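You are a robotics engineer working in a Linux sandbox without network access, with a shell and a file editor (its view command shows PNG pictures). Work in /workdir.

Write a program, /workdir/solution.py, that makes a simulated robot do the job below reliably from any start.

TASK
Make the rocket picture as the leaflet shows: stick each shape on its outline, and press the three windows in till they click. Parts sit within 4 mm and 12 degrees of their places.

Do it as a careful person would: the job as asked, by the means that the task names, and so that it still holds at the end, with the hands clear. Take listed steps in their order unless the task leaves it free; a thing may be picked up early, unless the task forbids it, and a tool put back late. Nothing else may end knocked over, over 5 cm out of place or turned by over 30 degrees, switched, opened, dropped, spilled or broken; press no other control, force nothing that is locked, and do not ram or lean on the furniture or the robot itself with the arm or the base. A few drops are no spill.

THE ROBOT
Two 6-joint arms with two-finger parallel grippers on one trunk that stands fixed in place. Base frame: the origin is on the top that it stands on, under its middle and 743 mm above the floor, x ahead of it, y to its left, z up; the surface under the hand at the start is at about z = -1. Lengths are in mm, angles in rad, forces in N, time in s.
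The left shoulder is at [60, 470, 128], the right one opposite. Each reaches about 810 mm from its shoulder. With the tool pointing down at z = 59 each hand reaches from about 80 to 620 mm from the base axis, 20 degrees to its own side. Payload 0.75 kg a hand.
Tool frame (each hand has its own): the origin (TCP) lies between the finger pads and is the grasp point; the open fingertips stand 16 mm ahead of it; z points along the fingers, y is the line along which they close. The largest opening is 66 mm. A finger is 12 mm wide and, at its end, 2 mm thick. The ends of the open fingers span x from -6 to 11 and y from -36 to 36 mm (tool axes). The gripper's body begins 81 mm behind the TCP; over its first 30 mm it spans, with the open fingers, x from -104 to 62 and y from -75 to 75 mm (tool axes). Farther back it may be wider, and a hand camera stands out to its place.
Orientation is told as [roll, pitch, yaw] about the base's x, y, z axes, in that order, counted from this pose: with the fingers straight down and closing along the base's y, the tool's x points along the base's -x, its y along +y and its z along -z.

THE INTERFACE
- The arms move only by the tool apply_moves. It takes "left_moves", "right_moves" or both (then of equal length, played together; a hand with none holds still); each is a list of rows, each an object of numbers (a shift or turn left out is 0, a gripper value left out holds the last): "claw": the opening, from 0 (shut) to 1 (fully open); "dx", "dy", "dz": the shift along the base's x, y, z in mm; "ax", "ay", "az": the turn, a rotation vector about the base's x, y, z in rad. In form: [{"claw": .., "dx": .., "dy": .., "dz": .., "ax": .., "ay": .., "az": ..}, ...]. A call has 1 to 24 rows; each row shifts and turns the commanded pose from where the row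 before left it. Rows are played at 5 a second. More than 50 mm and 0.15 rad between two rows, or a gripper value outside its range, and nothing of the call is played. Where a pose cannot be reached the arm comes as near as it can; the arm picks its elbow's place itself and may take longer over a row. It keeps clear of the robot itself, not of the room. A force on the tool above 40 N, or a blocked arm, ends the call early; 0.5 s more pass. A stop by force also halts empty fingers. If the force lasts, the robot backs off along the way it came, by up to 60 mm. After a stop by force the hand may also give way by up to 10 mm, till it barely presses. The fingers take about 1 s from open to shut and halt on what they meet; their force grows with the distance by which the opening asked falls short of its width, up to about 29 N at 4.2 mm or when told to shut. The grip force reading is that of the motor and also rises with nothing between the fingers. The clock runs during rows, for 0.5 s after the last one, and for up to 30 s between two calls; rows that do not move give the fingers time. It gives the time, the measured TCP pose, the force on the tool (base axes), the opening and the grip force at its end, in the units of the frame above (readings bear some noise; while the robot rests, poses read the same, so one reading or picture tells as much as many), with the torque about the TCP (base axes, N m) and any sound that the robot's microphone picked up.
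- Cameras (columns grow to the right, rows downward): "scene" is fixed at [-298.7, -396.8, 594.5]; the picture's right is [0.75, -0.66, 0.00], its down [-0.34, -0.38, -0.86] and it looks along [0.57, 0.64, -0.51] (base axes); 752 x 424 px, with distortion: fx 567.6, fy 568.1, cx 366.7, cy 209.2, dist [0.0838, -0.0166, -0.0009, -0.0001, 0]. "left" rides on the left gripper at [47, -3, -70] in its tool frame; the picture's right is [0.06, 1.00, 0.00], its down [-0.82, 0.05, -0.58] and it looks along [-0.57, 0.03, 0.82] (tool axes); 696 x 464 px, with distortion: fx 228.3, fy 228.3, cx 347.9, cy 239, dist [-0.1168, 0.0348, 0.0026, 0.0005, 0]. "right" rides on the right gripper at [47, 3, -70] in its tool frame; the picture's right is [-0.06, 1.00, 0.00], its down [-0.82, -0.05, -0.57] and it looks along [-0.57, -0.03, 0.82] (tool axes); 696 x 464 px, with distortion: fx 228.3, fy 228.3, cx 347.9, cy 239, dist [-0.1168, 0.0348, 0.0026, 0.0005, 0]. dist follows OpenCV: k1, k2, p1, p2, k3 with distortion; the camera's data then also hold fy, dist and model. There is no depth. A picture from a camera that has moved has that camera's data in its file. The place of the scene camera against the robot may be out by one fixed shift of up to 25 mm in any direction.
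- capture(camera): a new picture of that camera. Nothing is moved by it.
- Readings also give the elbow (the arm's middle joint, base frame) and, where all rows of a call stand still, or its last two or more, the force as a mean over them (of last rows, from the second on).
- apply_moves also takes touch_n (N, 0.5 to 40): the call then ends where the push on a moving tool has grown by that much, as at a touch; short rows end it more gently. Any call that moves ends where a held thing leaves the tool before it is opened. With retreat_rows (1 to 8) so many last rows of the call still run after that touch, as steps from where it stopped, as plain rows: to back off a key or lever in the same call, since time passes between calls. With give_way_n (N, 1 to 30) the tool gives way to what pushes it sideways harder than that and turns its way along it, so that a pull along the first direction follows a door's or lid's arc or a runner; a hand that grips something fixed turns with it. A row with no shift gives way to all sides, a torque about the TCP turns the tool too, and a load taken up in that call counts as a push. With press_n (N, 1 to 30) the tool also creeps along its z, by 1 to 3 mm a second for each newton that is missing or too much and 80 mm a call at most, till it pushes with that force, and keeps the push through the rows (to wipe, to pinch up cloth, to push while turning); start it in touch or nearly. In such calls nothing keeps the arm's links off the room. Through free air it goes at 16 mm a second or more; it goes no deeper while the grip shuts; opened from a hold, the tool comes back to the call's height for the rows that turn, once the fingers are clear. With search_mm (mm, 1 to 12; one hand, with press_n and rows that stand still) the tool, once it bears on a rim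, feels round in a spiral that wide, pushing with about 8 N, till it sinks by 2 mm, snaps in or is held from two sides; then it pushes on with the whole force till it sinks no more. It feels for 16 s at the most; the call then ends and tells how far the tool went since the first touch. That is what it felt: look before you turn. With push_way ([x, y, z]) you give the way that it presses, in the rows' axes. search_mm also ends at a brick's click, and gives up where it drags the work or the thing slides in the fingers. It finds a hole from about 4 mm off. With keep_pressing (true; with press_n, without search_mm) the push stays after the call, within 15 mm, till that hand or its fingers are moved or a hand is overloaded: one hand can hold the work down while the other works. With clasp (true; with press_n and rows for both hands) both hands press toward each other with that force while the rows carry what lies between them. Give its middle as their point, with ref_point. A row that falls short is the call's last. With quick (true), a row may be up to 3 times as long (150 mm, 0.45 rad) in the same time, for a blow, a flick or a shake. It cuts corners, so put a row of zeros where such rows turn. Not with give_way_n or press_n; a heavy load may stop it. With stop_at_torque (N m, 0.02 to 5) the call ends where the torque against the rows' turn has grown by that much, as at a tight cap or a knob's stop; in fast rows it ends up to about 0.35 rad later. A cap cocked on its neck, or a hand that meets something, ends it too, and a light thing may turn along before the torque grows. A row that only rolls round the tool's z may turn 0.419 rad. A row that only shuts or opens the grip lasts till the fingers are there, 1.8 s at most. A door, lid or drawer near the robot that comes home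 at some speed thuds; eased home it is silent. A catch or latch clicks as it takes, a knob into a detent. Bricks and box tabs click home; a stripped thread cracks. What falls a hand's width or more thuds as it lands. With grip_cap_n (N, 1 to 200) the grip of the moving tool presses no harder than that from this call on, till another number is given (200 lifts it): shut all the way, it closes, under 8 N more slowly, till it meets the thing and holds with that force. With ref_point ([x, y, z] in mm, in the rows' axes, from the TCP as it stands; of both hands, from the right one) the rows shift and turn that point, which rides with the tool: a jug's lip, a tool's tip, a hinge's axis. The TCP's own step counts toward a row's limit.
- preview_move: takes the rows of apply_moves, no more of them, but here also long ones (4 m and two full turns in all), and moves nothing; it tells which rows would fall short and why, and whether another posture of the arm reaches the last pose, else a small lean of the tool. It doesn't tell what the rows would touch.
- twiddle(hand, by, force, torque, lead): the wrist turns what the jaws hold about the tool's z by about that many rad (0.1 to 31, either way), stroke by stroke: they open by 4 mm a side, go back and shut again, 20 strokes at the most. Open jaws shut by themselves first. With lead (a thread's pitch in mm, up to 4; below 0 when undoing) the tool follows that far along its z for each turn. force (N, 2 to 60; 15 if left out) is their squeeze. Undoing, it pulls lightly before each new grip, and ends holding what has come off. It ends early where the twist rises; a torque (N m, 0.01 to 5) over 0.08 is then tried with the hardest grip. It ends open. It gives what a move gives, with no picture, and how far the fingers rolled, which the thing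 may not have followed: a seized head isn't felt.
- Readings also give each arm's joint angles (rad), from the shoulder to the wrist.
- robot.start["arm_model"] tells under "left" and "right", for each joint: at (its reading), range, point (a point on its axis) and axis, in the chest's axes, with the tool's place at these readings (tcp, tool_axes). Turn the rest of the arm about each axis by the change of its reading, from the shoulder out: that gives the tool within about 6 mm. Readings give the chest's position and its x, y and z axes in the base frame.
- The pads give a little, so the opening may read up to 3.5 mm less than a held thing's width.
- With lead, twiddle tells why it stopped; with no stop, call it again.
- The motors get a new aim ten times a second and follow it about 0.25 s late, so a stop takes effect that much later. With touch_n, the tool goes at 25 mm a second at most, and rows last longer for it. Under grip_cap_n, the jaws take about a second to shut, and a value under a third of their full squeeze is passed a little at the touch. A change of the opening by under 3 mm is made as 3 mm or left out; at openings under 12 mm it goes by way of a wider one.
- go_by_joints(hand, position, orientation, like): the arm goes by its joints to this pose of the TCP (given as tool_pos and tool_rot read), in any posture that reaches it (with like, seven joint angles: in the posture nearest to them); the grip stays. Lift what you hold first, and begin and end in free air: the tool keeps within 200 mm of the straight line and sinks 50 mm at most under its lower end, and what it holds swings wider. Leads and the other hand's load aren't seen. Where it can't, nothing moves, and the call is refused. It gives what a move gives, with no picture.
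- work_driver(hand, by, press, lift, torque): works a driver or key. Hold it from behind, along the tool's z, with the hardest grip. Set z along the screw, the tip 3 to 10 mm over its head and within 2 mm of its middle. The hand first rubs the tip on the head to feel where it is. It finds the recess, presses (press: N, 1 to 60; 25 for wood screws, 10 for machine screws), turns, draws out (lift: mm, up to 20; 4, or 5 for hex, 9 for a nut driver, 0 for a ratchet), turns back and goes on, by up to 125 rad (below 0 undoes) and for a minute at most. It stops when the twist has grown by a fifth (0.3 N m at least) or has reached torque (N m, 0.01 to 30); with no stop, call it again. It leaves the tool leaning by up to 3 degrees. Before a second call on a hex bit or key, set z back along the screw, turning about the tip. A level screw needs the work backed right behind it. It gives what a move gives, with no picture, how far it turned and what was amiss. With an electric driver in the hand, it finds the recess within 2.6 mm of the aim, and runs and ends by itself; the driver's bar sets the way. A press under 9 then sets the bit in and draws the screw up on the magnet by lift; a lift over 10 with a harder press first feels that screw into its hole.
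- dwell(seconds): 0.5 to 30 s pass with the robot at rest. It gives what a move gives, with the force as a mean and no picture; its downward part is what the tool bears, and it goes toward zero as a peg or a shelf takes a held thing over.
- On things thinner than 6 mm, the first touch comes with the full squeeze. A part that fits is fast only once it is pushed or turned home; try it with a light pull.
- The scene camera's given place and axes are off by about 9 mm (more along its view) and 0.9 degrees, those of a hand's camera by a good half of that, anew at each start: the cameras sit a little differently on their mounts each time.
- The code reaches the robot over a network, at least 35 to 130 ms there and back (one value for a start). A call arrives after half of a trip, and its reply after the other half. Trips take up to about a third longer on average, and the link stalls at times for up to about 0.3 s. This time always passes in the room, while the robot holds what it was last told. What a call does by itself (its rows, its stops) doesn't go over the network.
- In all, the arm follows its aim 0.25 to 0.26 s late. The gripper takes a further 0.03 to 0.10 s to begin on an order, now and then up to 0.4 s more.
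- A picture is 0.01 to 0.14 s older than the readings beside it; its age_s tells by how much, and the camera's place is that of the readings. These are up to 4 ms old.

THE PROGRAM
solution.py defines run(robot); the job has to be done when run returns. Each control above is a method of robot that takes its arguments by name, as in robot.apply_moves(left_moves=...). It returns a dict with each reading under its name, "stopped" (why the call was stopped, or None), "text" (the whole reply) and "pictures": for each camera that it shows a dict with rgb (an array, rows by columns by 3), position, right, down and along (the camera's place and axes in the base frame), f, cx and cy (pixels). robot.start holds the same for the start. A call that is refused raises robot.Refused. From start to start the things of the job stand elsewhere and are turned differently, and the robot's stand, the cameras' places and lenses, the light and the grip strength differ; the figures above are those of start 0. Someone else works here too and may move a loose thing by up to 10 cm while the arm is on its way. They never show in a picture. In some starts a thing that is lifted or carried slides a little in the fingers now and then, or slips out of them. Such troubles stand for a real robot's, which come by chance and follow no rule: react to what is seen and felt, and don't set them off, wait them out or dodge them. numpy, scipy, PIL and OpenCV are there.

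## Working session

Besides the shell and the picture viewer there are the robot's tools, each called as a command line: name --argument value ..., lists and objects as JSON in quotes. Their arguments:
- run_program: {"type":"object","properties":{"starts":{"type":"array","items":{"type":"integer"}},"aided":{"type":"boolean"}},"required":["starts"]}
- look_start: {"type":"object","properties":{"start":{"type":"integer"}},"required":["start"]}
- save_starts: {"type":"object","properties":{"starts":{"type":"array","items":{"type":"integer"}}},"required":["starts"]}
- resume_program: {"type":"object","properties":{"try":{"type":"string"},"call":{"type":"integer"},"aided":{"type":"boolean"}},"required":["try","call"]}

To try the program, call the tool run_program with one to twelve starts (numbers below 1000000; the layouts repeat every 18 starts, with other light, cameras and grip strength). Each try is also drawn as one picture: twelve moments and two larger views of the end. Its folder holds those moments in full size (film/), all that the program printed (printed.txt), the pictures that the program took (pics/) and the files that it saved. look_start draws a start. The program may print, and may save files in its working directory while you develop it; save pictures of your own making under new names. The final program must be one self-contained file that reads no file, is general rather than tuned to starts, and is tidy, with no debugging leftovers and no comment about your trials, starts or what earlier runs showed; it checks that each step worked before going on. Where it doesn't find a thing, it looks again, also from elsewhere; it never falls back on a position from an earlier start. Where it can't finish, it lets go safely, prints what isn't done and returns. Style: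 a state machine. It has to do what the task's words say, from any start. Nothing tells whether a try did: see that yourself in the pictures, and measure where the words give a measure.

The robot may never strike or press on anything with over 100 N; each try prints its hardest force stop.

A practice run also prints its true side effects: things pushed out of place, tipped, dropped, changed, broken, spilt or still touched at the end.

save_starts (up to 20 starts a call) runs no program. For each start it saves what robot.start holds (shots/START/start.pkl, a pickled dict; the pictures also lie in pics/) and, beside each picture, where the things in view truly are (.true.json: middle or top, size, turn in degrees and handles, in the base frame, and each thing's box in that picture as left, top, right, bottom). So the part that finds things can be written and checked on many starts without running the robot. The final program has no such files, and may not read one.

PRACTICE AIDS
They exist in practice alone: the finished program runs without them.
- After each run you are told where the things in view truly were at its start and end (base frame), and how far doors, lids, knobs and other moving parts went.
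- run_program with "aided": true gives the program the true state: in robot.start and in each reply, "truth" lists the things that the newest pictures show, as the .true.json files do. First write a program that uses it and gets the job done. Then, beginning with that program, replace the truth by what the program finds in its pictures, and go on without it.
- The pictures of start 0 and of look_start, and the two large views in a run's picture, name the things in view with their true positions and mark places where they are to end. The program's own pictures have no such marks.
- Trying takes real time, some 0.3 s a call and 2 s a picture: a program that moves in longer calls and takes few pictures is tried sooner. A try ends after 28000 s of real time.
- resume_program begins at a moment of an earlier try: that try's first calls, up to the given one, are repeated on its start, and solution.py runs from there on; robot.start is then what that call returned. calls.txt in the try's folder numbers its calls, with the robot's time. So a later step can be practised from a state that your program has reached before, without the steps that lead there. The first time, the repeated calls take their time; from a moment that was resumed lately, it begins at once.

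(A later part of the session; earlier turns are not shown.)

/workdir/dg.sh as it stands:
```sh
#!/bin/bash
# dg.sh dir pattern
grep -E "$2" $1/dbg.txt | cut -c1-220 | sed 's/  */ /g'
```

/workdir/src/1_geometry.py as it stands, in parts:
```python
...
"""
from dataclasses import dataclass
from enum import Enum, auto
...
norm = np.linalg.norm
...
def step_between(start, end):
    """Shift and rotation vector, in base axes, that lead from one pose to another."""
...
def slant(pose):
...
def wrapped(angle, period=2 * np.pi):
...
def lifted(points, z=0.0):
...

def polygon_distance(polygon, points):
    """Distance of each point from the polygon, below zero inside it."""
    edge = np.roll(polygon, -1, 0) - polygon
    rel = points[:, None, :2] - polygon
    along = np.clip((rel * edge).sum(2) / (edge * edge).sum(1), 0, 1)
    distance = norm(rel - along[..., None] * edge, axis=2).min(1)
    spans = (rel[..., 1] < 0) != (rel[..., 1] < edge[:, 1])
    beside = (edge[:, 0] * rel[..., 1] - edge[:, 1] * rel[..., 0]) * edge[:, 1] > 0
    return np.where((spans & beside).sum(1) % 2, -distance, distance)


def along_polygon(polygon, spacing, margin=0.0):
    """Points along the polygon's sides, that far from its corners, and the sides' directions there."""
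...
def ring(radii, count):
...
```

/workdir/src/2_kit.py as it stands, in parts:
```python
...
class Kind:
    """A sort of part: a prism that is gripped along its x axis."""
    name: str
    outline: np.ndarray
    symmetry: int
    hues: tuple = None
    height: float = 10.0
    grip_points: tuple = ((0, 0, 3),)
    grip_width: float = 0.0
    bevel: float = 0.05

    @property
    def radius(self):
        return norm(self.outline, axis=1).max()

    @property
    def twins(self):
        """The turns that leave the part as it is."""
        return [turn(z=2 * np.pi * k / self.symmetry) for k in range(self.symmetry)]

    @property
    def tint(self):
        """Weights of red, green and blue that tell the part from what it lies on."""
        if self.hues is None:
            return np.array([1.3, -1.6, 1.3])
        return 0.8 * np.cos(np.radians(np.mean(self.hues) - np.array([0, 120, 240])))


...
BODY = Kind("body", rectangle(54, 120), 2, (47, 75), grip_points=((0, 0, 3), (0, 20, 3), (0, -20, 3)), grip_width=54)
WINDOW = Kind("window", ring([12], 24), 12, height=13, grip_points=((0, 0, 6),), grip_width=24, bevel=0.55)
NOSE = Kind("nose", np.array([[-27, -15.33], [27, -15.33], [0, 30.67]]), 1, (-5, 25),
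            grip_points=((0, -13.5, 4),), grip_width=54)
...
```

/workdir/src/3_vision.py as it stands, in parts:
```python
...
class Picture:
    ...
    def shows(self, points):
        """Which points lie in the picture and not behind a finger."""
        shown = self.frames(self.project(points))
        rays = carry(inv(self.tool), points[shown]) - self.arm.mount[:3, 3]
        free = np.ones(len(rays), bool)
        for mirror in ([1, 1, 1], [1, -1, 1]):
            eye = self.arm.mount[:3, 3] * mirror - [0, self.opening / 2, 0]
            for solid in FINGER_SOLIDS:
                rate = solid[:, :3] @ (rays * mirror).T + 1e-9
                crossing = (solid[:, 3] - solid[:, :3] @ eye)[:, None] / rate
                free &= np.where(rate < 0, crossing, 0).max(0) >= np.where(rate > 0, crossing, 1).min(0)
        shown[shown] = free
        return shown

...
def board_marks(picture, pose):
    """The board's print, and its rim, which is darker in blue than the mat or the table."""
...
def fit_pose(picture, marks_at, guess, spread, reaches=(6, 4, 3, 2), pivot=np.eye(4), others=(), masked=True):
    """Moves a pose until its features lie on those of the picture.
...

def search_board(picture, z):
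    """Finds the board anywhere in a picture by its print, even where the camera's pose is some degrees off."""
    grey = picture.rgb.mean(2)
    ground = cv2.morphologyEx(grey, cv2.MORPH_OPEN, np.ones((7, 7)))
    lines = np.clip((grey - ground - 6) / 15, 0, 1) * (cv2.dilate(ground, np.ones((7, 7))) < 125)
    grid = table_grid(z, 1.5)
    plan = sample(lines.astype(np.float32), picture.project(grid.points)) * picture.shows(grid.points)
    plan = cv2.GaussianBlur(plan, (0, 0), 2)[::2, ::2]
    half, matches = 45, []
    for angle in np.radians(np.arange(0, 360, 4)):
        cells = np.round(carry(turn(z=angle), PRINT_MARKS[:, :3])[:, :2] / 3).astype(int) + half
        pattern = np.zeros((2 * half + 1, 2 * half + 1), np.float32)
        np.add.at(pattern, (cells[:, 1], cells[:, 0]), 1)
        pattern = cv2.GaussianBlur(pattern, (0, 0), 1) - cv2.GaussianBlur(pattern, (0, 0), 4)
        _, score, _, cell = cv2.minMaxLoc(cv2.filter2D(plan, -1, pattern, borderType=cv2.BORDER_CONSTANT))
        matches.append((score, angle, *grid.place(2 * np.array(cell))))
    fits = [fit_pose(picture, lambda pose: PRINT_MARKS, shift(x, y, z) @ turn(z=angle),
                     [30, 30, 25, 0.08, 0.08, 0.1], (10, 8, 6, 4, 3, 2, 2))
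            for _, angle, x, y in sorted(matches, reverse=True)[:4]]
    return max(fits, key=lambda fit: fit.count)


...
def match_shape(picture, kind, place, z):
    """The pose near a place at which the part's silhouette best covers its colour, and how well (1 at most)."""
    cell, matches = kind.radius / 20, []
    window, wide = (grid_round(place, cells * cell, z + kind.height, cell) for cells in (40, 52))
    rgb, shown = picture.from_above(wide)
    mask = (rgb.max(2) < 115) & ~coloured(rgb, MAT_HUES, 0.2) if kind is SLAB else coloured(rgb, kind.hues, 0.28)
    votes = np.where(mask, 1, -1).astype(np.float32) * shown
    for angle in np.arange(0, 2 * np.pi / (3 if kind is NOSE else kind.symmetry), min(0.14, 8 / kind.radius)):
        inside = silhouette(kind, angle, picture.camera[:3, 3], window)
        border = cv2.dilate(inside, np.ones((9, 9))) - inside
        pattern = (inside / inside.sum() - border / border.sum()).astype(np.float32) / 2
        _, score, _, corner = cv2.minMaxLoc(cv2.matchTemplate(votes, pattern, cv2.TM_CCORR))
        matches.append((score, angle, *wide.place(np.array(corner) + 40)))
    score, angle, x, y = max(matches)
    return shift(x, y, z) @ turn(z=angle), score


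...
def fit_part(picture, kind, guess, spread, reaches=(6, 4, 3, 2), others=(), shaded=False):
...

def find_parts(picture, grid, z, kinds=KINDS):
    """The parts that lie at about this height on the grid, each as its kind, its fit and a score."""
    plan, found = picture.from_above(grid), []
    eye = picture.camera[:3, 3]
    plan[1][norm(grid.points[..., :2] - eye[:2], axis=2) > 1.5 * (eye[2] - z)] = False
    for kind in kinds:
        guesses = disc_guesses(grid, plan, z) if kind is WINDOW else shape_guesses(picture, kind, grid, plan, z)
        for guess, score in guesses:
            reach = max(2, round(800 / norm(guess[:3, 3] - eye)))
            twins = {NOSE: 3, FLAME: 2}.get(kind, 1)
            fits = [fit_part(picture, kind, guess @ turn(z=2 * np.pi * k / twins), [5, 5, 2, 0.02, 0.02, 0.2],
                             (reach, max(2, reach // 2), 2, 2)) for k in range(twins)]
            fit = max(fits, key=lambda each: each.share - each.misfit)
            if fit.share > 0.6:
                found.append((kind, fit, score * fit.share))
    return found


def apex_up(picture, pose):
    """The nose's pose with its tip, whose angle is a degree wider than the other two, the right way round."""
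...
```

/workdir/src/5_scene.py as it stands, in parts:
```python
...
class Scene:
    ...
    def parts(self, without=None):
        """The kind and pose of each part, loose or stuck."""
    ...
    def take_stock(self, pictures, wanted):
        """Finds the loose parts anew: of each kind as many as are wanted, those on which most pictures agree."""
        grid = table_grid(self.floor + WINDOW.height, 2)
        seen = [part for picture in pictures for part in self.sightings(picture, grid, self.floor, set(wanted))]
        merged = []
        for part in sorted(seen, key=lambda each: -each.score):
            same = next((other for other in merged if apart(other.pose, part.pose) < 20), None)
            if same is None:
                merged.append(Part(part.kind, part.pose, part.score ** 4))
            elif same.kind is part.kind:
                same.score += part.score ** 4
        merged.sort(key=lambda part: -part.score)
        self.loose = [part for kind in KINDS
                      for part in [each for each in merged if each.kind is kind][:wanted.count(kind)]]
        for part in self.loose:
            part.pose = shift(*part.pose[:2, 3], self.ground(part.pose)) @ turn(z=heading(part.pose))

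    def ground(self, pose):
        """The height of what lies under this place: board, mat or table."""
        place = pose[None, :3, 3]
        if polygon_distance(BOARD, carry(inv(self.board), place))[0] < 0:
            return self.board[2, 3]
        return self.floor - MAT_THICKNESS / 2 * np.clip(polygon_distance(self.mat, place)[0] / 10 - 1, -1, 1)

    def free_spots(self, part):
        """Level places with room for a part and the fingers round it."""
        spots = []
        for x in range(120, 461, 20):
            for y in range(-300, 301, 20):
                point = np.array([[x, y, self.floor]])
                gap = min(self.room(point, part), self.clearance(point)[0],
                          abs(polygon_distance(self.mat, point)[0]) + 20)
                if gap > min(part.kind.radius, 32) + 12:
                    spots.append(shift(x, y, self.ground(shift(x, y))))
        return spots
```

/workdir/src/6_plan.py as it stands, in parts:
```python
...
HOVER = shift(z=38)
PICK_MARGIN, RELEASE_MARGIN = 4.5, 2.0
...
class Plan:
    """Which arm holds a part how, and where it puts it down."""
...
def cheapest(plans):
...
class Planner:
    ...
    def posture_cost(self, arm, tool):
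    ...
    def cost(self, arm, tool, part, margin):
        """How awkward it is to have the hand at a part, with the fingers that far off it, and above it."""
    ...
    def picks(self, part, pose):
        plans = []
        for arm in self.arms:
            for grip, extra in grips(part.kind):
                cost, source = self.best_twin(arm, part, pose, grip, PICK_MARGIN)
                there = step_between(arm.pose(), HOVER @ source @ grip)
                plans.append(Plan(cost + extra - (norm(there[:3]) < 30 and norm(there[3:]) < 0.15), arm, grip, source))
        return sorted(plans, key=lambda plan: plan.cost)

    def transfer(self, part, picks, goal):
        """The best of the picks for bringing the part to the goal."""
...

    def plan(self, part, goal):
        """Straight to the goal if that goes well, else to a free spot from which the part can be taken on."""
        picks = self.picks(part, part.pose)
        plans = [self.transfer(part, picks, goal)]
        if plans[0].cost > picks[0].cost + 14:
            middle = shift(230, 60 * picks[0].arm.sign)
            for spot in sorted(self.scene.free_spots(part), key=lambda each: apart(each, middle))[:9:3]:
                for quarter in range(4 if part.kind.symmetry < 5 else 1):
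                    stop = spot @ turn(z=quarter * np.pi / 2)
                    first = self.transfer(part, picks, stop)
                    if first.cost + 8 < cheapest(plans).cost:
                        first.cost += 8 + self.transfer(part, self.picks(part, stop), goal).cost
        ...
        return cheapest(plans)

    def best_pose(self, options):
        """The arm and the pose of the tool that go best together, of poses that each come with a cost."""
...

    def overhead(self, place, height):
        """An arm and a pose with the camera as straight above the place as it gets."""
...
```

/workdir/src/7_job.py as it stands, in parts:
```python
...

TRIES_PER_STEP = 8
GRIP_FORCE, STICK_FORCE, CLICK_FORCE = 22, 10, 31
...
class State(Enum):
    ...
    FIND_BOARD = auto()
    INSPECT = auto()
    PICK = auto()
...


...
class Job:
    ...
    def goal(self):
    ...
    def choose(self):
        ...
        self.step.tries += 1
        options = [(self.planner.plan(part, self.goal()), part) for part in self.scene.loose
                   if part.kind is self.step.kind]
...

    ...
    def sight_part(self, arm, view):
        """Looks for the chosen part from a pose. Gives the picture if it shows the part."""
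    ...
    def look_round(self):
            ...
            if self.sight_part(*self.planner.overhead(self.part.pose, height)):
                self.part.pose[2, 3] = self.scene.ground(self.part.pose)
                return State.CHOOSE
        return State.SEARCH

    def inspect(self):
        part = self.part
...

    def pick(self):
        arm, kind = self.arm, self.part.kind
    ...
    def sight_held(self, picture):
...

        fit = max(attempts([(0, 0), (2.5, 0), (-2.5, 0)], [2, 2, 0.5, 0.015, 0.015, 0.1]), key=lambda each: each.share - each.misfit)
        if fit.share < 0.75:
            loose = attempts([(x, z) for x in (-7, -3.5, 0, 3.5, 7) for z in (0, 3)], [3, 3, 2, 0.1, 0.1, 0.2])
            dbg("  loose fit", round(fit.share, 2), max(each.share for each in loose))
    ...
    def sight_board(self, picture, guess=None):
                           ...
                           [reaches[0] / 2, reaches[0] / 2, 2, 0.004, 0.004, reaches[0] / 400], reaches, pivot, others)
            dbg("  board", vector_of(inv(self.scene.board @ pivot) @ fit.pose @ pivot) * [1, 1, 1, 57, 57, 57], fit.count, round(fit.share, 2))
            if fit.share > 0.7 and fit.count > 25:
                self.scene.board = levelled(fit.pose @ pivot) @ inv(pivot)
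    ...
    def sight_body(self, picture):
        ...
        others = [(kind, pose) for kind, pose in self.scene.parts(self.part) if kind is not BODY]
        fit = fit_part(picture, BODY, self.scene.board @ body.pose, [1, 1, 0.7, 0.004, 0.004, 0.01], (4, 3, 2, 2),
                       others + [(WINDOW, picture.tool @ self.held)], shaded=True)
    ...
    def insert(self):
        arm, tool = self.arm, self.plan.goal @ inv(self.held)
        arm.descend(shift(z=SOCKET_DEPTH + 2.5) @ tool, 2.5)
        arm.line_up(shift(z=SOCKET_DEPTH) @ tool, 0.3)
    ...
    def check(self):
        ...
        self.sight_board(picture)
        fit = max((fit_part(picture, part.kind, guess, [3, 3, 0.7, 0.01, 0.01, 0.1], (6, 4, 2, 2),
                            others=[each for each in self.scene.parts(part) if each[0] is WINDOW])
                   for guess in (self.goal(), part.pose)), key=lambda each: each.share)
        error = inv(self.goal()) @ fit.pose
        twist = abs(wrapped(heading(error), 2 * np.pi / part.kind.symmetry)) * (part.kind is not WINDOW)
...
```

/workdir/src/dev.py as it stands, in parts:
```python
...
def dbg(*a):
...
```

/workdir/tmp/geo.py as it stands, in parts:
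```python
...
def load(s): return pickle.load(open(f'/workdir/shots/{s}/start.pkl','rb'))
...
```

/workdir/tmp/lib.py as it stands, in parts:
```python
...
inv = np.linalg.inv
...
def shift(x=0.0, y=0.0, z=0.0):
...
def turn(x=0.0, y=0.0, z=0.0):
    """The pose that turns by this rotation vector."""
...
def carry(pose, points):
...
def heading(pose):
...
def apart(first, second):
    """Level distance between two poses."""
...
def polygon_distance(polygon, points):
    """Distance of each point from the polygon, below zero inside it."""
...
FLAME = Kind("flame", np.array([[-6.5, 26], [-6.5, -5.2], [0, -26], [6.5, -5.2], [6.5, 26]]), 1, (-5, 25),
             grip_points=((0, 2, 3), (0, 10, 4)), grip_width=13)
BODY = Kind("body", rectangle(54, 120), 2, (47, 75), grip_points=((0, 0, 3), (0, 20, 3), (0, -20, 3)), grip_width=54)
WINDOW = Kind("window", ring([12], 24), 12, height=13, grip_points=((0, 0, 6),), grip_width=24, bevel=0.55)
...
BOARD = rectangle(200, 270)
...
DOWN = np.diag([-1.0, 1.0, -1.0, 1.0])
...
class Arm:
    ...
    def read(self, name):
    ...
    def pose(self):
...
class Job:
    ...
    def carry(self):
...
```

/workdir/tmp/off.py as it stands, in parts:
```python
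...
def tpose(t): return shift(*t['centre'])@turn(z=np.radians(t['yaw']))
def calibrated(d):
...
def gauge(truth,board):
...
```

View /workdir/tmp/a.png

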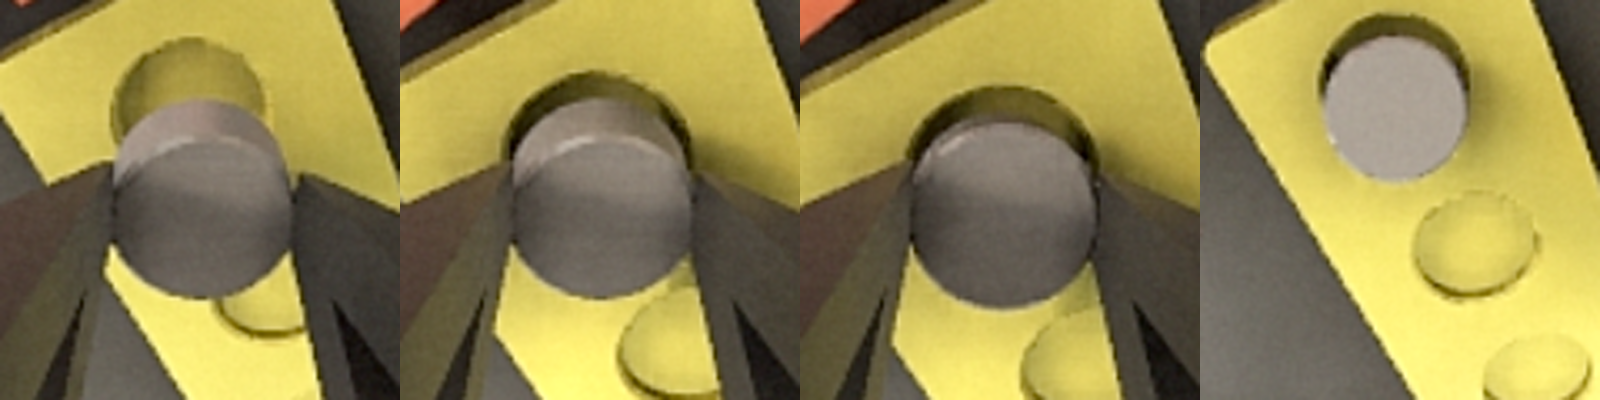

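```bash
cd /workdir && cat > tmp/q10.py <<'E'
from off import *
# depth bias of stuck parts relative to the board print in the same picture
for d in sys.argv[1:]:
    log=pickle.load(open(d+'/log.pkl','rb'))
    arms,pics,truth,board=calibrated(d);R={}
    for p in pics:
        n=p.data['n']
        if p.tool[2,3]>80 or polygon_distance(BOARD,carry(inv(board),p.tool[None,:3,3]))[0]>0: continue
        T=log[n]['r']['truth'];B=[t for t in T if t['name']=='picture board']
        if not B: continue
        f=fit_pose(p,lambda q:board_marks(p,q),board,[6,6,3,.004,.004,.02],(14,9,6,4,2,2),shift(*carry(inv(board),p.tool[:3,3])[:2]))
        if f.count<90: continue
        for t in T:
            r=inv(tpose(B[0])@shift(z=2))@tpose(t)
            k={'flam':FLAME,'rock':BODY,'wind':WINDOW}.get(t['name'][:4])
            if k is None or t['tilt'] or abs(r[0,3])>100 or abs(r[1,3])>135 or r[2,3]>(14.5 if k is WINDOW else 6):continue
            g=f.pose@shift(r[0,3],r[1,3],7*(k is WINDOW))@turn(z=heading(r))
            if apart(g,p.tool)>60 or p.opening<60: continue
            for bev in ((0,.2,.55) if k is WINDOW else (0.05,)):
              for sh in (False,True):
                k.bevel=bev
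                h=fit_part(p,k,g,[3,3,10,.005,.005,.1],(6,4,3,2,2),shaded=sh)
                if h.share>.7: R.setdefault((p.arm.side,k.name,bev,sh),[]).append((inv(g)@h.pose)[2,3])
    for k,v in sorted(R.items()): print(d[-2:],k,len(v),np.mean(v).round(2),np.std(v).round(2))
E
cd tmp && timeout 500 python3 q10.py ../runs/015_start18 ../runs/015_start19 ../runs/009_start18
```

```text
18 ('left', 'body', 0.05, False) 3 0.66 0.03
18 ('left', 'body', 0.05, True) 3 0.67 0.03
18 ('left', 'flame', 0.05, False) 13 2.09 1.42
18 ('left', 'flame', 0.05, True) 13 2.18 1.65
19 ('left', 'body', 0.05, False) 1 1.63 0.0
19 ('left', 'body', 0.05, True) 1 1.63 0.0
19 ('left', 'flame', 0.05, False) 4 2.87 1.42
19 ('left', 'flame', 0.05, True) 4 2.88 1.39
19 ('right', 'body', 0.05, False) 11 0.86 0.16
19 ('right', 'body', 0.05, True) 11 0.86 0.16
19 ('right', 'flame', 0.05, False) 26 2.56 0.86
19 ('right', 'flame', 0.05, True) 28 -0.94 2.92
19 ('right', 'window', 0, False) 7 -0.34 0.4
19 ('right', 'window', 0, True) 7 0.26 0.72
19 ('right', 'window', 0.2, False) 7 1.68 0.31
19 ('right', 'window', 0.2, True) 7 2.49 0.71
19 ('right', 'window', 0.55, False) 7 5.1 0.33
19 ('right', 'window', 0.55, True) 7 4.72 2.29
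18 ('left', 'body', 0.05, False) 4 0.62 0.23
18 ('left', 'body', 0.05, True) 4 0.14 1.12
18 ('left', 'flame', 0.05, False) 11 2.02 1.78
18 ('left', 'flame', 0.05, True) 11 2.03 1.96
18 ('left', 'window', 0, False) 2 -1.24 0.2
18 ('left', 'window', 0, True) 2 -0.4 1.48
18 ('left', 'window', 0.2, False) 2 -0.23 0.42
18 ('left', 'window', 0.2, True) 2 0.64 2.04
18 ('left', 'window', 0.55, False) 2 2.35 0.68
18 ('left', 'window', 0.55, True) 2 3.31 1.95
```

```bash
cd /workdir && sed -i 's/bevel: float = 0.05/bevel: float = -0.08/; s/bevel=0.55/bevel=0.12/' src/2_kit.py && cat > tmp/q11.py <<'E'
from off import *
# depth of loose parts by size against the calibrated ground
for d in sys.argv[1:]:
    log=pickle.load(open(d+'/log.pkl','rb'))
    arms,pics,truth,board=calibrated(d);R={};G=gauge(log[0]['r']['truth'],board)
    for p in pics:
        n=p.data['n']
        if p.tool[2,3]>60 or p.opening<60: continue
        for t in log[n]['r']['truth']:
            k={'flam':FLAME,'rock':BODY,'wind':WINDOW}.get(t['name'][:4])
            if k is None or t['tilt']: continue
            g=G@tpose(t)@shift(z=-k.height/2)
            if g[2,3]>board[2,3]-2 or apart(g,p.tool)>70: continue
            g[2,3]=board[2,3]-(4 if g[2,3]>board[2,3]-4.9 else 5.6)
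            h=fit_part(p,k,g,[3,3,10,.005,.005,.1],(10,6,4,3,2,2))
            if h.share>.7: R.setdefault((p.arm.side,k.name,*t['centre'][:2]),[]).append((inv(g)@h.pose)[2,3])
    for k,v in sorted(R.items()): print(d[-2:],*k,np.array(v).round(1))
E
cd tmp && timeout 500 python3 q11.py ../runs/015_start18 ../runs/015_start19 ../runs/009_start18;  timeout 500 python3 q10.py ../runs/015_start18 ../runs/015_start19 | grep -v window
```

```text
18 left body 367.0 362.0 [0.3]
18 left flame 90.0 27.0 [-3.5]
18 left flame 189.0 193.0 [-1.6]
18 left flame 266.0 408.0 [-1.2]
18 left window 216.0 -34.0 [-2.5]
18 left window 217.0 -37.0 [-2.7]
18 left window 218.0 -38.0 [-2.8]
18 left window 218.0 -37.0 [-2.5]
18 left window 220.0 -41.0 [-2.8]
18 left window 315.0 45.0 [-1.7]
18 right window 339.0 -164.0 [-2.7]
19 left body 248.0 293.0 [-0.1]
19 left flame 62.0 94.0 [0.9]
19 left flame 473.0 174.0 [1.5]
19 right flame 324.0 -162.0 [1.7]
19 right window 207.0 -99.0 [-0.7]
19 right window 234.0 -158.0 [-0.1]
18 left body 367.0 362.0 [0.3 0.4]
18 left flame 90.0 27.0 [-3.4]
18 left flame 189.0 193.0 [-1.7]
18 left flame 266.0 408.0 [-0.7]
18 left window 315.0 45.0 [-2.1]
18 left window 394.0 -105.0 [-2.1]
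18 right window 339.0 -164.0 [-3.3]
18 ('left', 'body', 0.05, False) 3 0.66 0.03
18 ('left', 'body', 0.05, True) 3 0.67 0.03
18 ('left', 'flame', 0.05, False) 13 2.09 1.42
18 ('left', 'flame', 0.05, True) 13 2.18 1.65
19 ('left', 'body', 0.05, False) 1 1.63 0.0
19 ('left', 'body', 0.05, True) 1 1.63 0.0
19 ('left', 'flame', 0.05, False) 4 2.87 1.42
19 ('left', 'flame', 0.05, True) 4 2.88 1.39
19 ('right', 'body', 0.05, False) 11 0.86 0.16
19 ('right', 'body', 0.05, True) 11 0.86 0.16
19 ('right', 'flame', 0.05, False) 26 2.56 0.86
19 ('right', 'flame', 0.05, True) 28 -0.94 2.92
```

```bash
cd /workdir && python3 - <<'E'
def sub(p,*pairs):
    s=open(p).read()
    for a,b in pairs:
        if isinstance(a,tuple):
            i=s.index(a[0]);j=s.index(a[1],i);s=s[:i]+b+s[j:]
        else:
            assert s.count(a)==1,(p,a,s.count(a));s=s.replace(a,b)
    open(p,'w').write(s)
open('tmp/sub.py','w').write('''def sub(p,*pairs):
    p='/workdir/src/'+p;s=open(p).read()
    for a,b in pairs:
        if isinstance(a,tuple):
            i=s.index(a[0]);j=s.index(a[1],i);s=s[:i]+b+s[j:]
        else:
            assert s.count(a)==1,(p,a,s.count(a));s=s.replace(a,b)
    open(p,'w').write(s)
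''')
sub('src/1_geometry.py',('def polygon_distance','''def crossing(rays):
    """The point nearest to the rays, each given by two points, and by how much it misses them."""
    across = [np.eye(3) - np.outer(end - start, end - start) / norm(end - start) ** 2 for start, end in rays]
    point = np.linalg.solve(sum(across), sum(matrix @ start for matrix, (start, _) in zip(across, rays)))
    return point, norm(across[0] @ (point - rays[0][0]))


def polygon_distance'''))
sub('src/3_vision.py',
('''            fit = max(fits, key=lambda each: each.share - each.misfit)
            if fit.share > 0.6:''','''            fit = max(fits, key=lambda each: each.share - each.misfit)
            if fit.share < 0.7:
                fit = fit_tilted(picture, kind, fit)
            if fit.share > 0.6:'''),
('def find_parts','''def fit_tilted(picture, kind, fit, others=()):
    """Tries whether a part that fits badly lies aslant."""
    middle = shift(z=kind.height / 2)
    tilted = [fit_part(picture, kind, fit.pose @ middle @ turn(*tilt) @ inv(middle), [3, 3, 3, 0.1, 0.1, 0.1],
                       (4, 3, 2, 2), others) for tilt in ring([0.18], 4)]
    return max([fit] + tilted, key=lambda each: each.share + 0.2 * (each is fit))


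def find_parts'''))
s=open('src/3_vision.py').read().replace('crossing','entry');open('src/3_vision.py','w').write(s)
sub('src/5_scene.py',
('''self.ground(part.pose)) @ turn''','''self.ground(part.pose, part)) @ turn'''),
(('    def ground(self','        if polygon_distance(BOARD'),'''    def ground(self, pose, without=None):
        """The height of what lies under this place: a stuck part, the body, the board, the mat or the table."""
        place = pose[None, :3, 3]
        beneath = [(part.kind, self.board @ part.pose) for part in self.stuck]
        for kind, other in beneath + [each for each in self.parts(without) if each[0] is BODY]:
            if polygon_distance(kind.outline, carry(inv(other), place))[0] < 0:
                return other[2, 3] + kind.height
'''),
('    def free_spots','''    def lying_on(self, kind, pose):
        """The loose parts that lie where a part of this kind is to go."""
        spots = carry(pose, lifted(np.vstack([along_polygon(kind.outline * size, 4)[0] for size in (0.3, 0.65, 1)])))
        return [part for part in self.loose if self.ground(part.pose, part) > self.board[2, 3] - 1
                and polygon_distance(part.kind.outline, carry(inv(part.pose), spots)).min() < 3]

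    def free_spots'''))
sub('src/6_plan.py',
('''                there = step_between(arm.pose(), HOVER @ source @ grip)
                plans.append(Plan(cost + extra - (norm(there[:3]) < 30 and norm(there[3:]) < 0.15), arm, grip, source))
''','''                plans.append(Plan(cost + extra, arm, grip, source))
'''),
(('    def plan(self','    def best_pose'),'''    def stops(self, part, picks):
        """Plans that lay the part on a free spot."""
        middle = shift(230, 60 * picks[0].arm.sign)
        return [replace(self.transfer(part, picks, spot @ turn(z=quarter * np.pi / 2)), final=False)
                for spot in sorted(self.scene.free_spots(part), key=lambda each: apart(each, middle))[:9:3]
                for quarter in range(4 if part.kind.symmetry < 5 else 1)]

    def put_aside(self, part):
        return cheapest(self.stops(part, self.picks(part, part.pose)))

    def plan(self, part, goal):
        """Straight to the goal if that goes well, else to a free spot from which the part can be taken on."""
        picks = self.picks(part, part.pose)
        plans = [self.transfer(part, picks, goal)]
        if plans[0].cost > picks[0].cost + 14:
            for first in self.stops(part, picks):
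                if first.cost + 8 < cheapest(plans).cost:
                    first.cost += 8 + self.transfer(part, self.picks(part, first.goal), goal).cost
                    plans.append(first)
        return cheapest(plans)

    def beside(self, arm, tool):
        """A pose shifted level from this one, for a second line of sight; best with the camera over the part."""
        options = [(shift(*carry(turn(z=heading(tool @ DOWN) + angle), np.array([58, 0, 6]))) @ tool, abs(angle))
                   for angle in (0, 0.8, -0.8, 1.6, -1.6, 2.4, -2.4, np.pi)]
        return min(options, key=lambda option: self.posture_cost(arm, option[0]) + 5 * option[1])[0]

'''))
sub('src/1_geometry.py',('import dataclass','import dataclass, replace'))
sub('src/7_job.py',
('TRIES_PER_STEP = 8','TRIES_PER_STEP = 12'),
('    INSPECT = auto()','    FIND_APEX = auto()\n    INSPECT = auto()'),
(('        options = [(self.planner.plan(part','    def search'),'''        in_the_way = self.scene.lying_on(self.step.kind, self.goal())
        if len(in_the_way) > 1 or any(part.kind is not self.step.kind for part in in_the_way):
            options = [(self.planner.put_aside(part), part) for part in in_the_way]
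        else:
            options = [(self.planner.plan(part, self.goal()), part) for part in in_the_way or self.scene.loose
                       if part.kind is self.step.kind]
        self.plan, self.part = min(options, key=lambda option: option[0].cost, default=(Plan(np.inf), None))
        dbg("  plans", [(round(float(plan.cost), 1), plan.final) for plan, _ in options])
        if self.plan.cost == np.inf:
            return State.SEARCH
        return State.FIND_APEX if self.part.kind is NOSE else State.INSPECT

'''),
('self.part.pose[2, 3] = self.scene.ground(self.part.pose)\n                return','self.part.pose[2, 3] = self.scene.ground(self.part.pose, self.part)\n                return'),
('self.scene.ground(self.part.pose)\n        return State.FIND','self.scene.ground(self.part.pose, self.part)\n        return State.FIND'),
('self.scene.ground(self.part.pose)\n','self.scene.ground(self.part.pose, self.part)\n'),
(('    def inspect','    def pick'),'''    def find_apex(self):
        picture = self.sight_part(*self.planner.overhead(self.part.pose, 140))
        if picture is None or apart(self.part.pose, self.plan.source) > 18:
            return State.LOOK_ROUND
        self.part.pose = apex_up(picture, self.part.pose)
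        self.plan = (self.planner.plan(self.part, self.goal()) if self.step.kind is NOSE
                     else self.planner.put_aside(self.part))
        return State.SEARCH if self.plan.cost == np.inf else State.INSPECT

    def inspect(self):
        part, plan, rays = self.part, self.plan, []
        hover, middle = HOVER @ plan.source @ plan.grip, np.array([0, 0, part.kind.height / 2])
        for view in (self.planner.beside(plan.arm, hover), hover):
            picture = self.sight_part(plan.arm, view)
            if picture is None:
                return State.LOOK_ROUND
            if apart(part.pose, plan.source) > 12:
                return State.CHOOSE
            rays.append((picture.camera[:3, 3], part.pose[:3, 3] + middle))
            dbg(part.kind is NOSE and np.degrees(heading(apex_up(picture, part.pose))))
        point, miss = crossing(rays)
        dbg("  crossing", point - middle - part.pose[:3, 3], round(miss, 2), round(point[2] - middle[2] - self.scene.ground(part.pose, part), 1))
        if miss > 1 or norm(point - rays[1][1]) > 10:
            return State.CHOOSE
        twist = wrapped(heading(part.pose) - heading(plan.source), 2 * np.pi / part.kind.likeness)
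        part.pose = plan.source = shift(*(point - middle)) @ turn(z=heading(plan.source) + twist)
        if abs(twist) > 0.3 or self.planner.cost(plan.arm, plan.source @ plan.grip, part, PICK_MARGIN) == np.inf:
            return State.CHOOSE
        return State.PICK

'''),
('[2, 2, 0.5, 0.015, 0.015, 0.1]','[2, 2, 0.2, 0.015, 0.015, 0.1]'),
('''        if fit.share < 0.75:
            loose''','''        if fit.share < 0.65:
            loose'''),
('[1, 1, 0.7, 0.004, 0.004, 0.01]','[1, 1, 0.2, 0.004, 0.004, 0.01]'),
('SOCKET_DEPTH + 2.5','SOCKET_DEPTH + 3'),
(('        fit = max((fit_part(picture, part.kind, guess','        error = inv'),'''        goal, others = self.goal(), [each for each in self.scene.parts(part) if each[0] is WINDOW]
        part.pose[2, 3] = goal[2, 3]
        fit = max((fit_part(picture, part.kind, guess, [3, 3, 0.3, 0.01, 0.01, 0.1], (6, 4, 2, 2), others)
                   for guess in (goal, part.pose)), key=lambda each: each.share)
        if fit.share < 0.7:
            fit = fit_tilted(picture, part.kind, fit, others)
'''),
('error = inv(self.goal()) @ fit.pose','error = inv(goal) @ fit.pose'),
('fit.count, round(fit.share, 2))\n        part.pose = levelled','fit.count, round(fit.share, 2), round(slant(fit.pose), 2))\n        part.pose = levelled'),
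)
sub('src/2_kit.py',('''    @property
    def twins''','''    @property
    def likeness(self):
        """How often the part looks much the same in a full turn."""
        return 3 if len(self.outline) == 3 else self.symmetry

    @property
    def twins'''))
sub('src/3_vision.py',('(3 if kind is NOSE else kind.symmetry)','kind.likeness'))
E
./build.sh
```

```text
(no output)
```

run_program --starts '[18,19]' --aided true

```text
start 18: the program ran to its end; ended at 861 s after 415 calls; force stops 0; side effects: none; picture: runs/016_start18/film.png
truly, at the start (base frame, mm): picture board middle [360.0, 184.0, -2.0], turned -94.0 degrees; rocket body middle [367.0, 362.0, 1.0], turned -60.0 degrees; nose cone middle [455.0, -9.0, 1.0], turned -115.0 degrees; flame shape middle [189.0, 193.0, -1.0], turned 14.0 degrees; flame shape middle [266.0, 408.0, 1.0], turned -37.0 degrees; flame shape middle [193.0, -18.0, 1.0], turned 127.0 degrees; flame shape middle [90.0, 27.0, -1.0], turned -136.0 degrees; star shape middle [335.0, -48.0, 1.0], turned 81.0 degrees; star shape middle [458.0, 561.0, -1.0], turned -80.0 degrees; star shape middle [82.0, 127.0, -1.0], turned 25.0 degrees; star shape middle [486.0, 411.0, 1.0], turned 127.0 degrees; window disc middle [394.0, -105.0, 2.0], turned 16.0 degrees; window disc middle [339.0, -164.0, 1.0], turned 89.0 degrees; window disc middle [315.0, 45.0, 2.0], turned 25.0 degrees; letter tile middle [322.0, -217.0, 21.0], turned -94.0 degrees; letter tile middle [237.0, -211.0, 21.0], turned -94.0 degrees
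truly, at the end (base frame, mm): picture board middle [356.0, 185.0, -2.0], turned -94.0 degrees; rocket body middle [364.0, 185.0, 5.0], turned -94.0 degrees; nose cone middle [452.0, 178.0, 5.0], turned -93.0 degrees; flame shape middle [276.0, 231.0, 5.0], turned -120.0 degrees; flame shape middle [271.0, 177.0, 5.0], turned -85.0 degrees; flame shape middle [272.0, 205.0, 5.0], turned -103.0 degrees; flame shape middle [272.0, 151.0, 5.0], turned -67.0 degrees; star shape middle [457.0, 246.0, 5.0], turned 122.0 degrees; star shape middle [416.0, 111.0, 5.0], turned -166.0 degrees; star shape middle [376.0, 255.0, 5.0], turned -22.0 degrees; star shape middle [328.0, 117.0, 5.0], turned -94.0 degrees; window disc middle [402.0, 182.0, 12.0], turned 47.0 degrees; window disc middle [364.0, 185.0, 12.0], turned 85.0 degrees; window disc middle [326.0, 187.0, 12.0], turned 52.0 degrees; letter tile middle [313.0, -341.0, 21.0], turned -94.0 degrees; letter stand middle [303.0, -554.0, 33.0], turned -94.0 degrees
Stopped in PICK: the hand is held up
Not done: []

start 19: the program ran to its end; ended at 1040 s after 506 calls; force stops 0; side effects: none; picture: runs/016_start19/film.png
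truly, at the start (base frame, mm): picture board middle [356.0, 1.0, -4.0], turned -96.0 degrees; rocket body middle [248.0, 293.0, -1.0], turned -125.0 degrees; nose cone middle [428.0, -254.0, -1.0], turned 138.0 degrees; flame shape middle [473.0, 174.0, -1.0], turned -13.0 degrees; flame shape middle [62.0, 94.0, -2.0], turned 102.0 degrees; flame shape middle [299.0, -323.0, -1.0], turned 14.0 degrees; flame shape middle [324.0, -162.0, -1.0], turned 160.0 degrees; star shape middle [289.0, -240.0, -1.0], turned -92.0 degrees; star shape middle [146.0, 37.0, -2.0], turned -26.0 degrees; star shape middle [379.0, -166.0, -1.0], turned -139.0 degrees; star shape middle [350.0, 145.0, -1.0], turned 84.0 degrees; window disc middle [234.0, -158.0, 1.0], turned -167.0 degrees; window disc middle [155.0, -30.0, -1.0], turned -83.0 degrees; window disc middle [435.0, -168.0, 1.0], turned -27.0 degrees; leaflet middle [624.0, -44.0, 125.0], turned -94.0 degrees; letter tile middle [301.0, -398.0, 20.0], turned -96.0 degrees
truly, at the end (base frame, mm): picture board middle [353.0, 1.0, -4.0], turned -97.0 degrees; rocket body middle [361.0, 1.0, 3.0], turned -96.0 degrees; nose cone middle [448.0, -8.0, 3.0], turned -96.0 degrees; flame shape middle [270.0, -3.0, 3.0], turned -88.0 degrees; flame shape middle [268.0, -32.0, 3.0], turned -69.0 degrees; flame shape middle [276.0, 49.0, 3.0], turned -123.0 degrees; flame shape middle [275.0, 24.0, 3.0], turned -106.0 degrees; star shape middle [289.0, -240.0, -1.0], turned -92.0 degrees; star shape middle [411.0, -73.0, 3.0], turned 47.0 degrees; star shape middle [374.0, 67.0, 3.0], turned -169.0 degrees; star shape middle [319.0, -64.0, 3.0], turned 48.0 degrees; window disc middle [323.0, 6.0, 11.0], turned -174.0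 degrees; window disc middle [361.0, 1.0, 11.0], turned -89.0 degrees; window disc middle [398.0, -3.0, 11.0], turned -3.0 degrees; letter tile middle [294.0, -460.0, 20.0], turned -96.0 degrees; letter tile middle [301.0, -398.0, 20.0], turned -96.0 degrees
Not done: ['gold star']
```

```bash
cd /workdir; for s in 18 19; do ./dg.sh runs/016_start$s 'crossing|landed|placed|apex|!!|loose|LOOK|SEARCH|real|\] -?[0-9]' | tr '\n' ';' | sed 's/crossing/X/g; s/landed/L/g; s/placed/P/g' | cut -c1-4200; echo; echo; done
```

```text
[35] seen flame [ 0.19 -1.15 -1.67 -0.06 0.58 0.65] 0.74;[35] seen flame [ 0.55 3.51 -1.87 1.61 -9.71 0.79] 0.78;[37] seen flame [ 0.46 -0.46 -1.47 -0.14 0.49 -0.52] 0.87;[37] seen green star [ 1.37 -4.02 -1.32 -0.52 -0.24 -0.09] 0.44;[37] X [ 0.03 -0.38 -0.58] 0.29 -3.8;[42] held [ 0.06 -0.01 -0.02 -0.1 0.02 -0.39] 27 0.87 12.1;[42] board [-1.67 -0.35 0.04 0.12 0.03 0.24] 220 0.94;[51] L [-0.08 0.93 -1.71];[56] board [ 0.17 0.17 0.1 0.04 0.18 -0.07] 457 0.96;[56] P [-0.45 -1.37 0.03] 1.1 46 0.9 0.0;[59] seen body [ 0.06 -0.71 -0.39 0.23 0.42 0.18] 0.63;[59] seen flame [-0.94 0.03 0.04 -0.06 0.4 0.16] 0.75;[61] seen flame [-0.79 0.35 -0.33 0.04 0.27 -0.33] 0.88;[61] X [ 0.19 -0.51 0.85] 0.38 0.6;[66] held [ 0.1 0.39 -0.01 -0.04 -0.02 0.34] 31 0.94 12.1;[66] board [-0.08 -0.32 -0.15 -0.02 0.08 0.09] 197 0.9;[72] L [-0.13 -0.68 -0.97];[77] board [-0.72 -0.08 -0.04 -0.01 0.14 -0.19] 408 0.96;[77] P [ 0.66 -0.88 -0.03] 0.7 51 1.0 0.0;[80] seen window [ 0.57 0.75 -1.78 -0.13 -0.44 0. ] 0.71;[80] seen flame [ 1.35 0.59 -1.18 -0.07 -0.58 -0.27] 0.89;[80] seen green star [ 0.14 3.51 -0.11 -0.23 -0.37 0.4 ] 0.63;[82] seen flame [-0.12 0.39 -0.3 -0.05 -0.5 -0.18] 0.94;[82] X [ 0.16 -0.12 -0.77] 0.07 -2.3;[88] held [ 0.03 0.87 0. -0.02 -0.09 -0.63] 35 0.83 12.1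;[88] board [ 0.2 -0.7 -0.35 -0.14 -0.01 0.1 ] 191 0.97;[96] L [-1.21 1.16 -1.75];[101] board [ 0.09 0.31 -0.07 -0.1 -0.01 -0.02] 198 0.97;[101] P [ 0.04 -1.72 0.03] 1.1 51 1.0 0.0;[105] seen flame [-1.33 -2.01 -0.54 -0.23 0.28 -0.77] 0.91;[107] seen flame [-0.02 -0.16 -0.55 -0.07 0.36 0.06] 0.94;[107] seen green star [ 0.13 0.55 -1.67 0.04 -0.27 -0.08] 0.75;[107] X [-0. 0. 0.12] 0.01 -2.8;[113] held [ 0.27 -0.72 0.96 -0.01 0.01 -0.29] 38 0.97 12.1;[113] board [ 0.07 0.87 0.6 0.08 0.08 -0.05] 100 0.97;[117] L [ 0.24 -0.23 -0.24];[122] board [ 0.02 -0.33 -0.17 0.16 0.05 -0.06] 291 0.95;[122] P [-1.61 -0.08 1.33] 0.4 51 1.0 0.23;[125] seen body [ 0.98 0.84 0.82 -0.05 -0.01 -0.04] 0.56;[125] seen pink star [-2.06 -0.56 -0.27 0.03 -0.29 -0.04] 0.9;[127] seen body [ 0.33 -0.13 0.13 0.14 -0.12 0.1 ] 0.86;[127] seen pink star [-0.31 0.29 0.53 0.1 -0.21 -0.02] 0.91;[127] X [ 0.02 -0.21 0.25] 0.17 0.8;[134] held [ 0.07 0. -0.24 0.07 -0.38 0.09] 138 0.99 53.2;[134] board [-0.56 -0.07 -0.52 0.03 0.16 0.04] 143 0.98;[138] L [ 0.44 0.14 -0.05];[143] board [ 0.21 0. 0.13 0.02 0.13 -0.02] 201 0.99;[143] P [-0.19 0.39 0.12] 0.1 154 1.0 0.0;[146] seen window [-0.03 0.06 0.14 0.22 -0.08 0. ] 0.96;[146] seen gold star [ 0.84 -0.49 -2.39 -0.22 -0.06 0.39] 0.79;[146] seen window [ 2.32 -1.1 -2.36 -0.11 -0.34 0. ] 0.75;[148] seen gold star [ 0.01 0.61 0.44 -0.14 -0.16 0.15] 0.84;[148] seen window [-0.3 0.57 -0.13 -0.32 -0.36 -0. ] 0.92;[148] seen nose [-0.69 1.73 -1.95 0.35 0.07 -0.68] 0.58;[148] X [ 0.33 -0.38 -1.37] 0.01 -3.1;[153] held [0.03 0.74 0. 0.01 0.06 0. ] 46 1.0 22.8;[153] board [ 0.12 0.36 -0.3 0.18 0.14 0. ] 150 0.98;[153] body [-0.08 -0.48 0.04 0.03 -0.01 -0.08] 92 1.0;[164] L [-0.87 -0.35 -1.21];[170] board [ 0.46 -0.57 0.21 0.15 0.09 0.1 ] 205 1.0;[170] P [ 0.19 -1.02 0.02] 0.0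 55 0.89 0.0;[184] seen window [ 0.5 0.36 -1.74 0.01 0.03 -0. ] 0.67;[184] seen window [-0.63 -0.28 1.13 0.36 -0.37 0. ] 0.9;[184] seen gold star [-1.05 -0.25 0.96 0.29 -0.2 -0.46] 0.89;[186] seen window [ 0.34 0.95 -0.51 0.35 -0.07 0. ] 0.87;[186] seen window [ 1.11 1.94 -1.28 0.28 -0.18 -0. ] 0.86;[186] seen gold star [ 1.64 3.08 -2.11 0.12 -0.26 -0.95] 0.77;[186] X [-0.25 -0.82 2.19] 0.16 -0.1;[191] held [ 0.12 -0.56 0. -0.02 -0.03 0. ] 35 0.81 22.6;[201] seen window [ 0.9 2.45 -2. 0.03 0.1 29.97] 0.78;[201] seen gold star [-1.23 -3.09 2.32 -0.17 -0.18 0.56] 0.56;[203] seen window [-0.55 0.25 -0.73 0.05 -0.23 0. ] 0.9;[203] X [ 0.24 -0.39 -1.08] 0.12 -3.8;[208] held [ 0.15 -0.63 0. -0.04 0.1 -0. ] 45 0.98 22.8;[208] board [-0.21 -0.56 -0.01 0.16 0.12 -0.03] 163 1.0;[208] body [-0.15 0.16 -0.04 0.04 0.01 0.04] 116 1.0;[214] L [-0.9 0.75 -1.28];[220] board [-0.33 -1.1 0.06 0.14 0.12 -0.01] 214 1.0;[220] P [-0.37 -0.74 -0.02] 0.0 51 0.82 0.0;[230] seen window [ 1.13 -0.86 -0.72 -0.19 -0.45 0. ] 0.97;[230] seen gold star [ 1.78 0.06 -2.11 -0.22 -0.37 0.74] 0.86;[230] seen nose [-1.99 1.47 -1.23 0.74 0.29 0.21] 


[34] seen flame [-0.37 0.11 0.11 -0.01 -0. 0.23] 0.78;[34] seen green star [-2.35 -1.53 0.11 -0.17 -0.25 -1.61] 0.73;[34] seen window [-2.35 -2.05 0.09 0.06 -0.66 -0. ] 0.74;[36] seen green star [-0.18 -0.59 -0.03 0.1 -0.32 0.25] 0.58;[36] seen flame [-0.12 1.42 0.91 -0.26 0. -0.04] 0.94;[36] seen nose [ -1.14 -1.17 -1.08 0.49 -0.72 -119.57] 0.77;[36] seen window [ 0.51 2.52 -0.58 0.32 0.53 0.15] 0.94;[36] X [ 0.37 1.2 -3.39] 0.08 -2.4;[41] held [ 0. -0.96 0. 0.09 -0. -0.19] 34 0.92 12.0;[41] board [-0.09 -0.07 -1.65 -0.04 -0.12 -0.07] 231 0.98;[47] L [ 0.38 -0.63 -2.14];[52] board [-0.01 -0.02 -0.01 0.08 -0.12 0.08] 269 0.99;[52] P [-0.7 2.17 0.02] 0.5 42 0.75 0.0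;[59] seen flame [-0.52 -0.06 0.46 -0.02 -0. -0.74] 0.64;[59] seen pink star [ 0.63 0.12 0.67 0.13 0.41 -0.04] 0.84;[61] seen flame [-0.94 1.93 0.74 -0.09 0.01 0.01] 0.82;[61] X [ 0.07 -1.58 -4.22] 0.49 -3.0;[67] held [-0.04 -0.97 -0.02 -0.01 -0. -0.05] 23 0.66 12.0;[67] board [ 1.25 0.41 1.33 0.04 -0.05 0.04] 184 0.96;[71] L [-0.26 0.75 -1.11];[76] board [-0.72 -0.36 0.26 0.02 0.05 -0.03] 217 0.98;[76] P [-0.18 1.76 0.04] 0.3 51 0.91 0.0;[82] seen flame [-1.55 -2.7 -0.12 0.02 -0.01 -0.33] 0.76;[84] seen flame [-0.14 0.4 0.22 0.04 0.01 0.04] 0.91;[84] X [ 0.14 -0.33 -0.89] 0.06 -0.6;[90] held [ 0.03 1.24 0.03 0.06 -0. -0.2 ] 39 1.0 12.0;[90] board [-0.2 -0.19 -1.6 0.11 -0.04 0.11] 169 0.95;[96] L [ 0.48 0.07 -0.66];[101] board [ 0.14 -0.2 -0.1 0.13 -0. -0.01] 184 0.98;[101] P [0.79 0.46 0.05] 0.3 49 0.88 0.0;[107] seen flame [ 1.08 0.61 -0.27 0.01 -0.07 -0.02] 0.82;[109] seen flame [-0.14 -1.03 0.67 -0.13 0.01 0.33] 0.89;[109] X [-0.4 0.01 1.95] 0.09 2.4;[117] held [ 0.22 0.27 -0.47 -0.09 0.01 -0.56] 40 1.0 12.0;[117] board [ 1.63 0.33 1.38 0.03 -0.15 0.02] 153 1.0;[122] L [ 0.56 -0.96 1.51];[127] board [-1.27 -0.08 0.05 -0.06 0.02 0.01] 153 1.0;[127] P [2.41 0.33 0.02] 0.7 42 0.82 0.0;[131] seen pink star [-1.12 1.3 -0.68 -0.2 -0.2 0.78] 0.83;[131] LOOK_ROUND body;[133] seen pink star [ 0.18 -0.16 0.23 -0.08 -0.09 -1.04] 0.74;[133] seen body [ 0.15 0.24 0.06 -0.5 0.03 0.17] 0.95;[135] seen pink star [-0.35 0.93 0.14 -0.28 -0.09 0.57] 0.85;[135] LOOK_ROUND body;[137] seen body [-0.08 -0.19 0.13 -0.5 0.05 0.05] 0.95;[137] seen pink star [ 0.45 -1.27 -0.07 -0.07 -0.06 0.37] 0.74;[139] seen pink star [-0.37 0.31 -0.26 -0.31 -0.22 -0.38] 0.85;[139] LOOK_ROUND body;[141] seen pink star [ 0.26 0.33 0.16 -0.06 -0.11 -0.58] 0.68;[141] seen body [ 0.15 0.52 0.36 -0.53 -0.02 -0.01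] 0.95;[143] seen pink star [-0.21 -0.72 -0.39 0.02 -0.25 0.23] 0.83;[143] LOOK_ROUND body;[145] seen body [-0.11 -0.04 0.42 -0.46 0.01 -0.08] 0.95;[145] seen pink star [ 0.16 0.58 0.38 -0.12 -0.08 0.66] 0.77;[147] seen pink star [-0.22 -0.11 -0.17 -0.29 -0.24 -0.4 ] 0.85;[147] LOOK_ROUND body;[149] seen body [ 0.01 -0.45 0.48 -0.48 0.11 0.05] 0.95;[149] seen pink star [ 0.45 -0.28 0.28 -0.12 -0.1 0.24] 0.79;[151] seen pink star [-0.36 0.42 -0.18 -0.22 -0.24 0.07] 0.87;[151] LOOK_ROUND body;[153] seen body [ 0.19 0.21 0.45 -0.54 0.08 0. ] 0.95;[153] seen pink star [ 0.62 -0.33 0.06 -0.06 -0.03 -0.34] 0.6;[155] seen pink star [-0.63 0.3 -0.24 -0.22 -0.16 0.61] 0.86;[155] LOOK_ROUND body;[157] seen pink star [-0.12 0.33 0.18 -0.13 -0.12 -1.49] 0.78;[157] seen body [-0.26 0.6 0.4 -0.48 0.01 -0.07] 0.95;[159] seen pink star [ 0.25 -1.21 -0.41 0.14 -0.14 0.9 ] 0.82;[159] LOOK_ROUND body;[161] seen body [ 0.39 0.35 0.36 -0.47 0.02 0.08] 0.95;[161] seen pink star [-0.02 2.11 0.48 -0.1 -0.17 -0.39] 0.79;[163] seen body [-0.45 -1.14 0.32 -0.4 0.2 -0.2 ] 0.55;[163] seen pink star [-0.21 -1.23 -0.03 -0.26 -0.23 0.44] 0.85;[165] seen body [-0.04 -0.27 -0.63 0.09 0.08 0.08] 0.87;[165] X [-0.2 0.16 0.72] 0.02 0.4;[170] held [-0.07 0.7 -0.3 -0.24 -0. -0.07] 125 1.0 53.2;[170] board [ 0.07 -0.21 -0.04 -0.18 0.06 -0.08] 131 0.95;[176] L [-1.13 0.75 0.6 ];[181] board [ 0.28 -0.8 -0.04 -0.12 0.07 -0.11] 194 0.97;[181] P [-0.96 -0.72 0.47] 0.3 154 1.0 0.0;[186] seen window [-0.19 0.01 0.19 0.02 0.01 0. ] 0.94;[186] seen green star [ 0.12 -0.24 -0.52 -0.2 -0.32 -0. ] 0.83;[186] seen window [-0.17 1.93 -1.13 1.84 2.26 -0.16] 0.68;[188] seen window [-0.17 -0.28 -0.01 0.51 -0.36 -0. ] 0.9;[188] seen gold star [-0.69 0.19
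```

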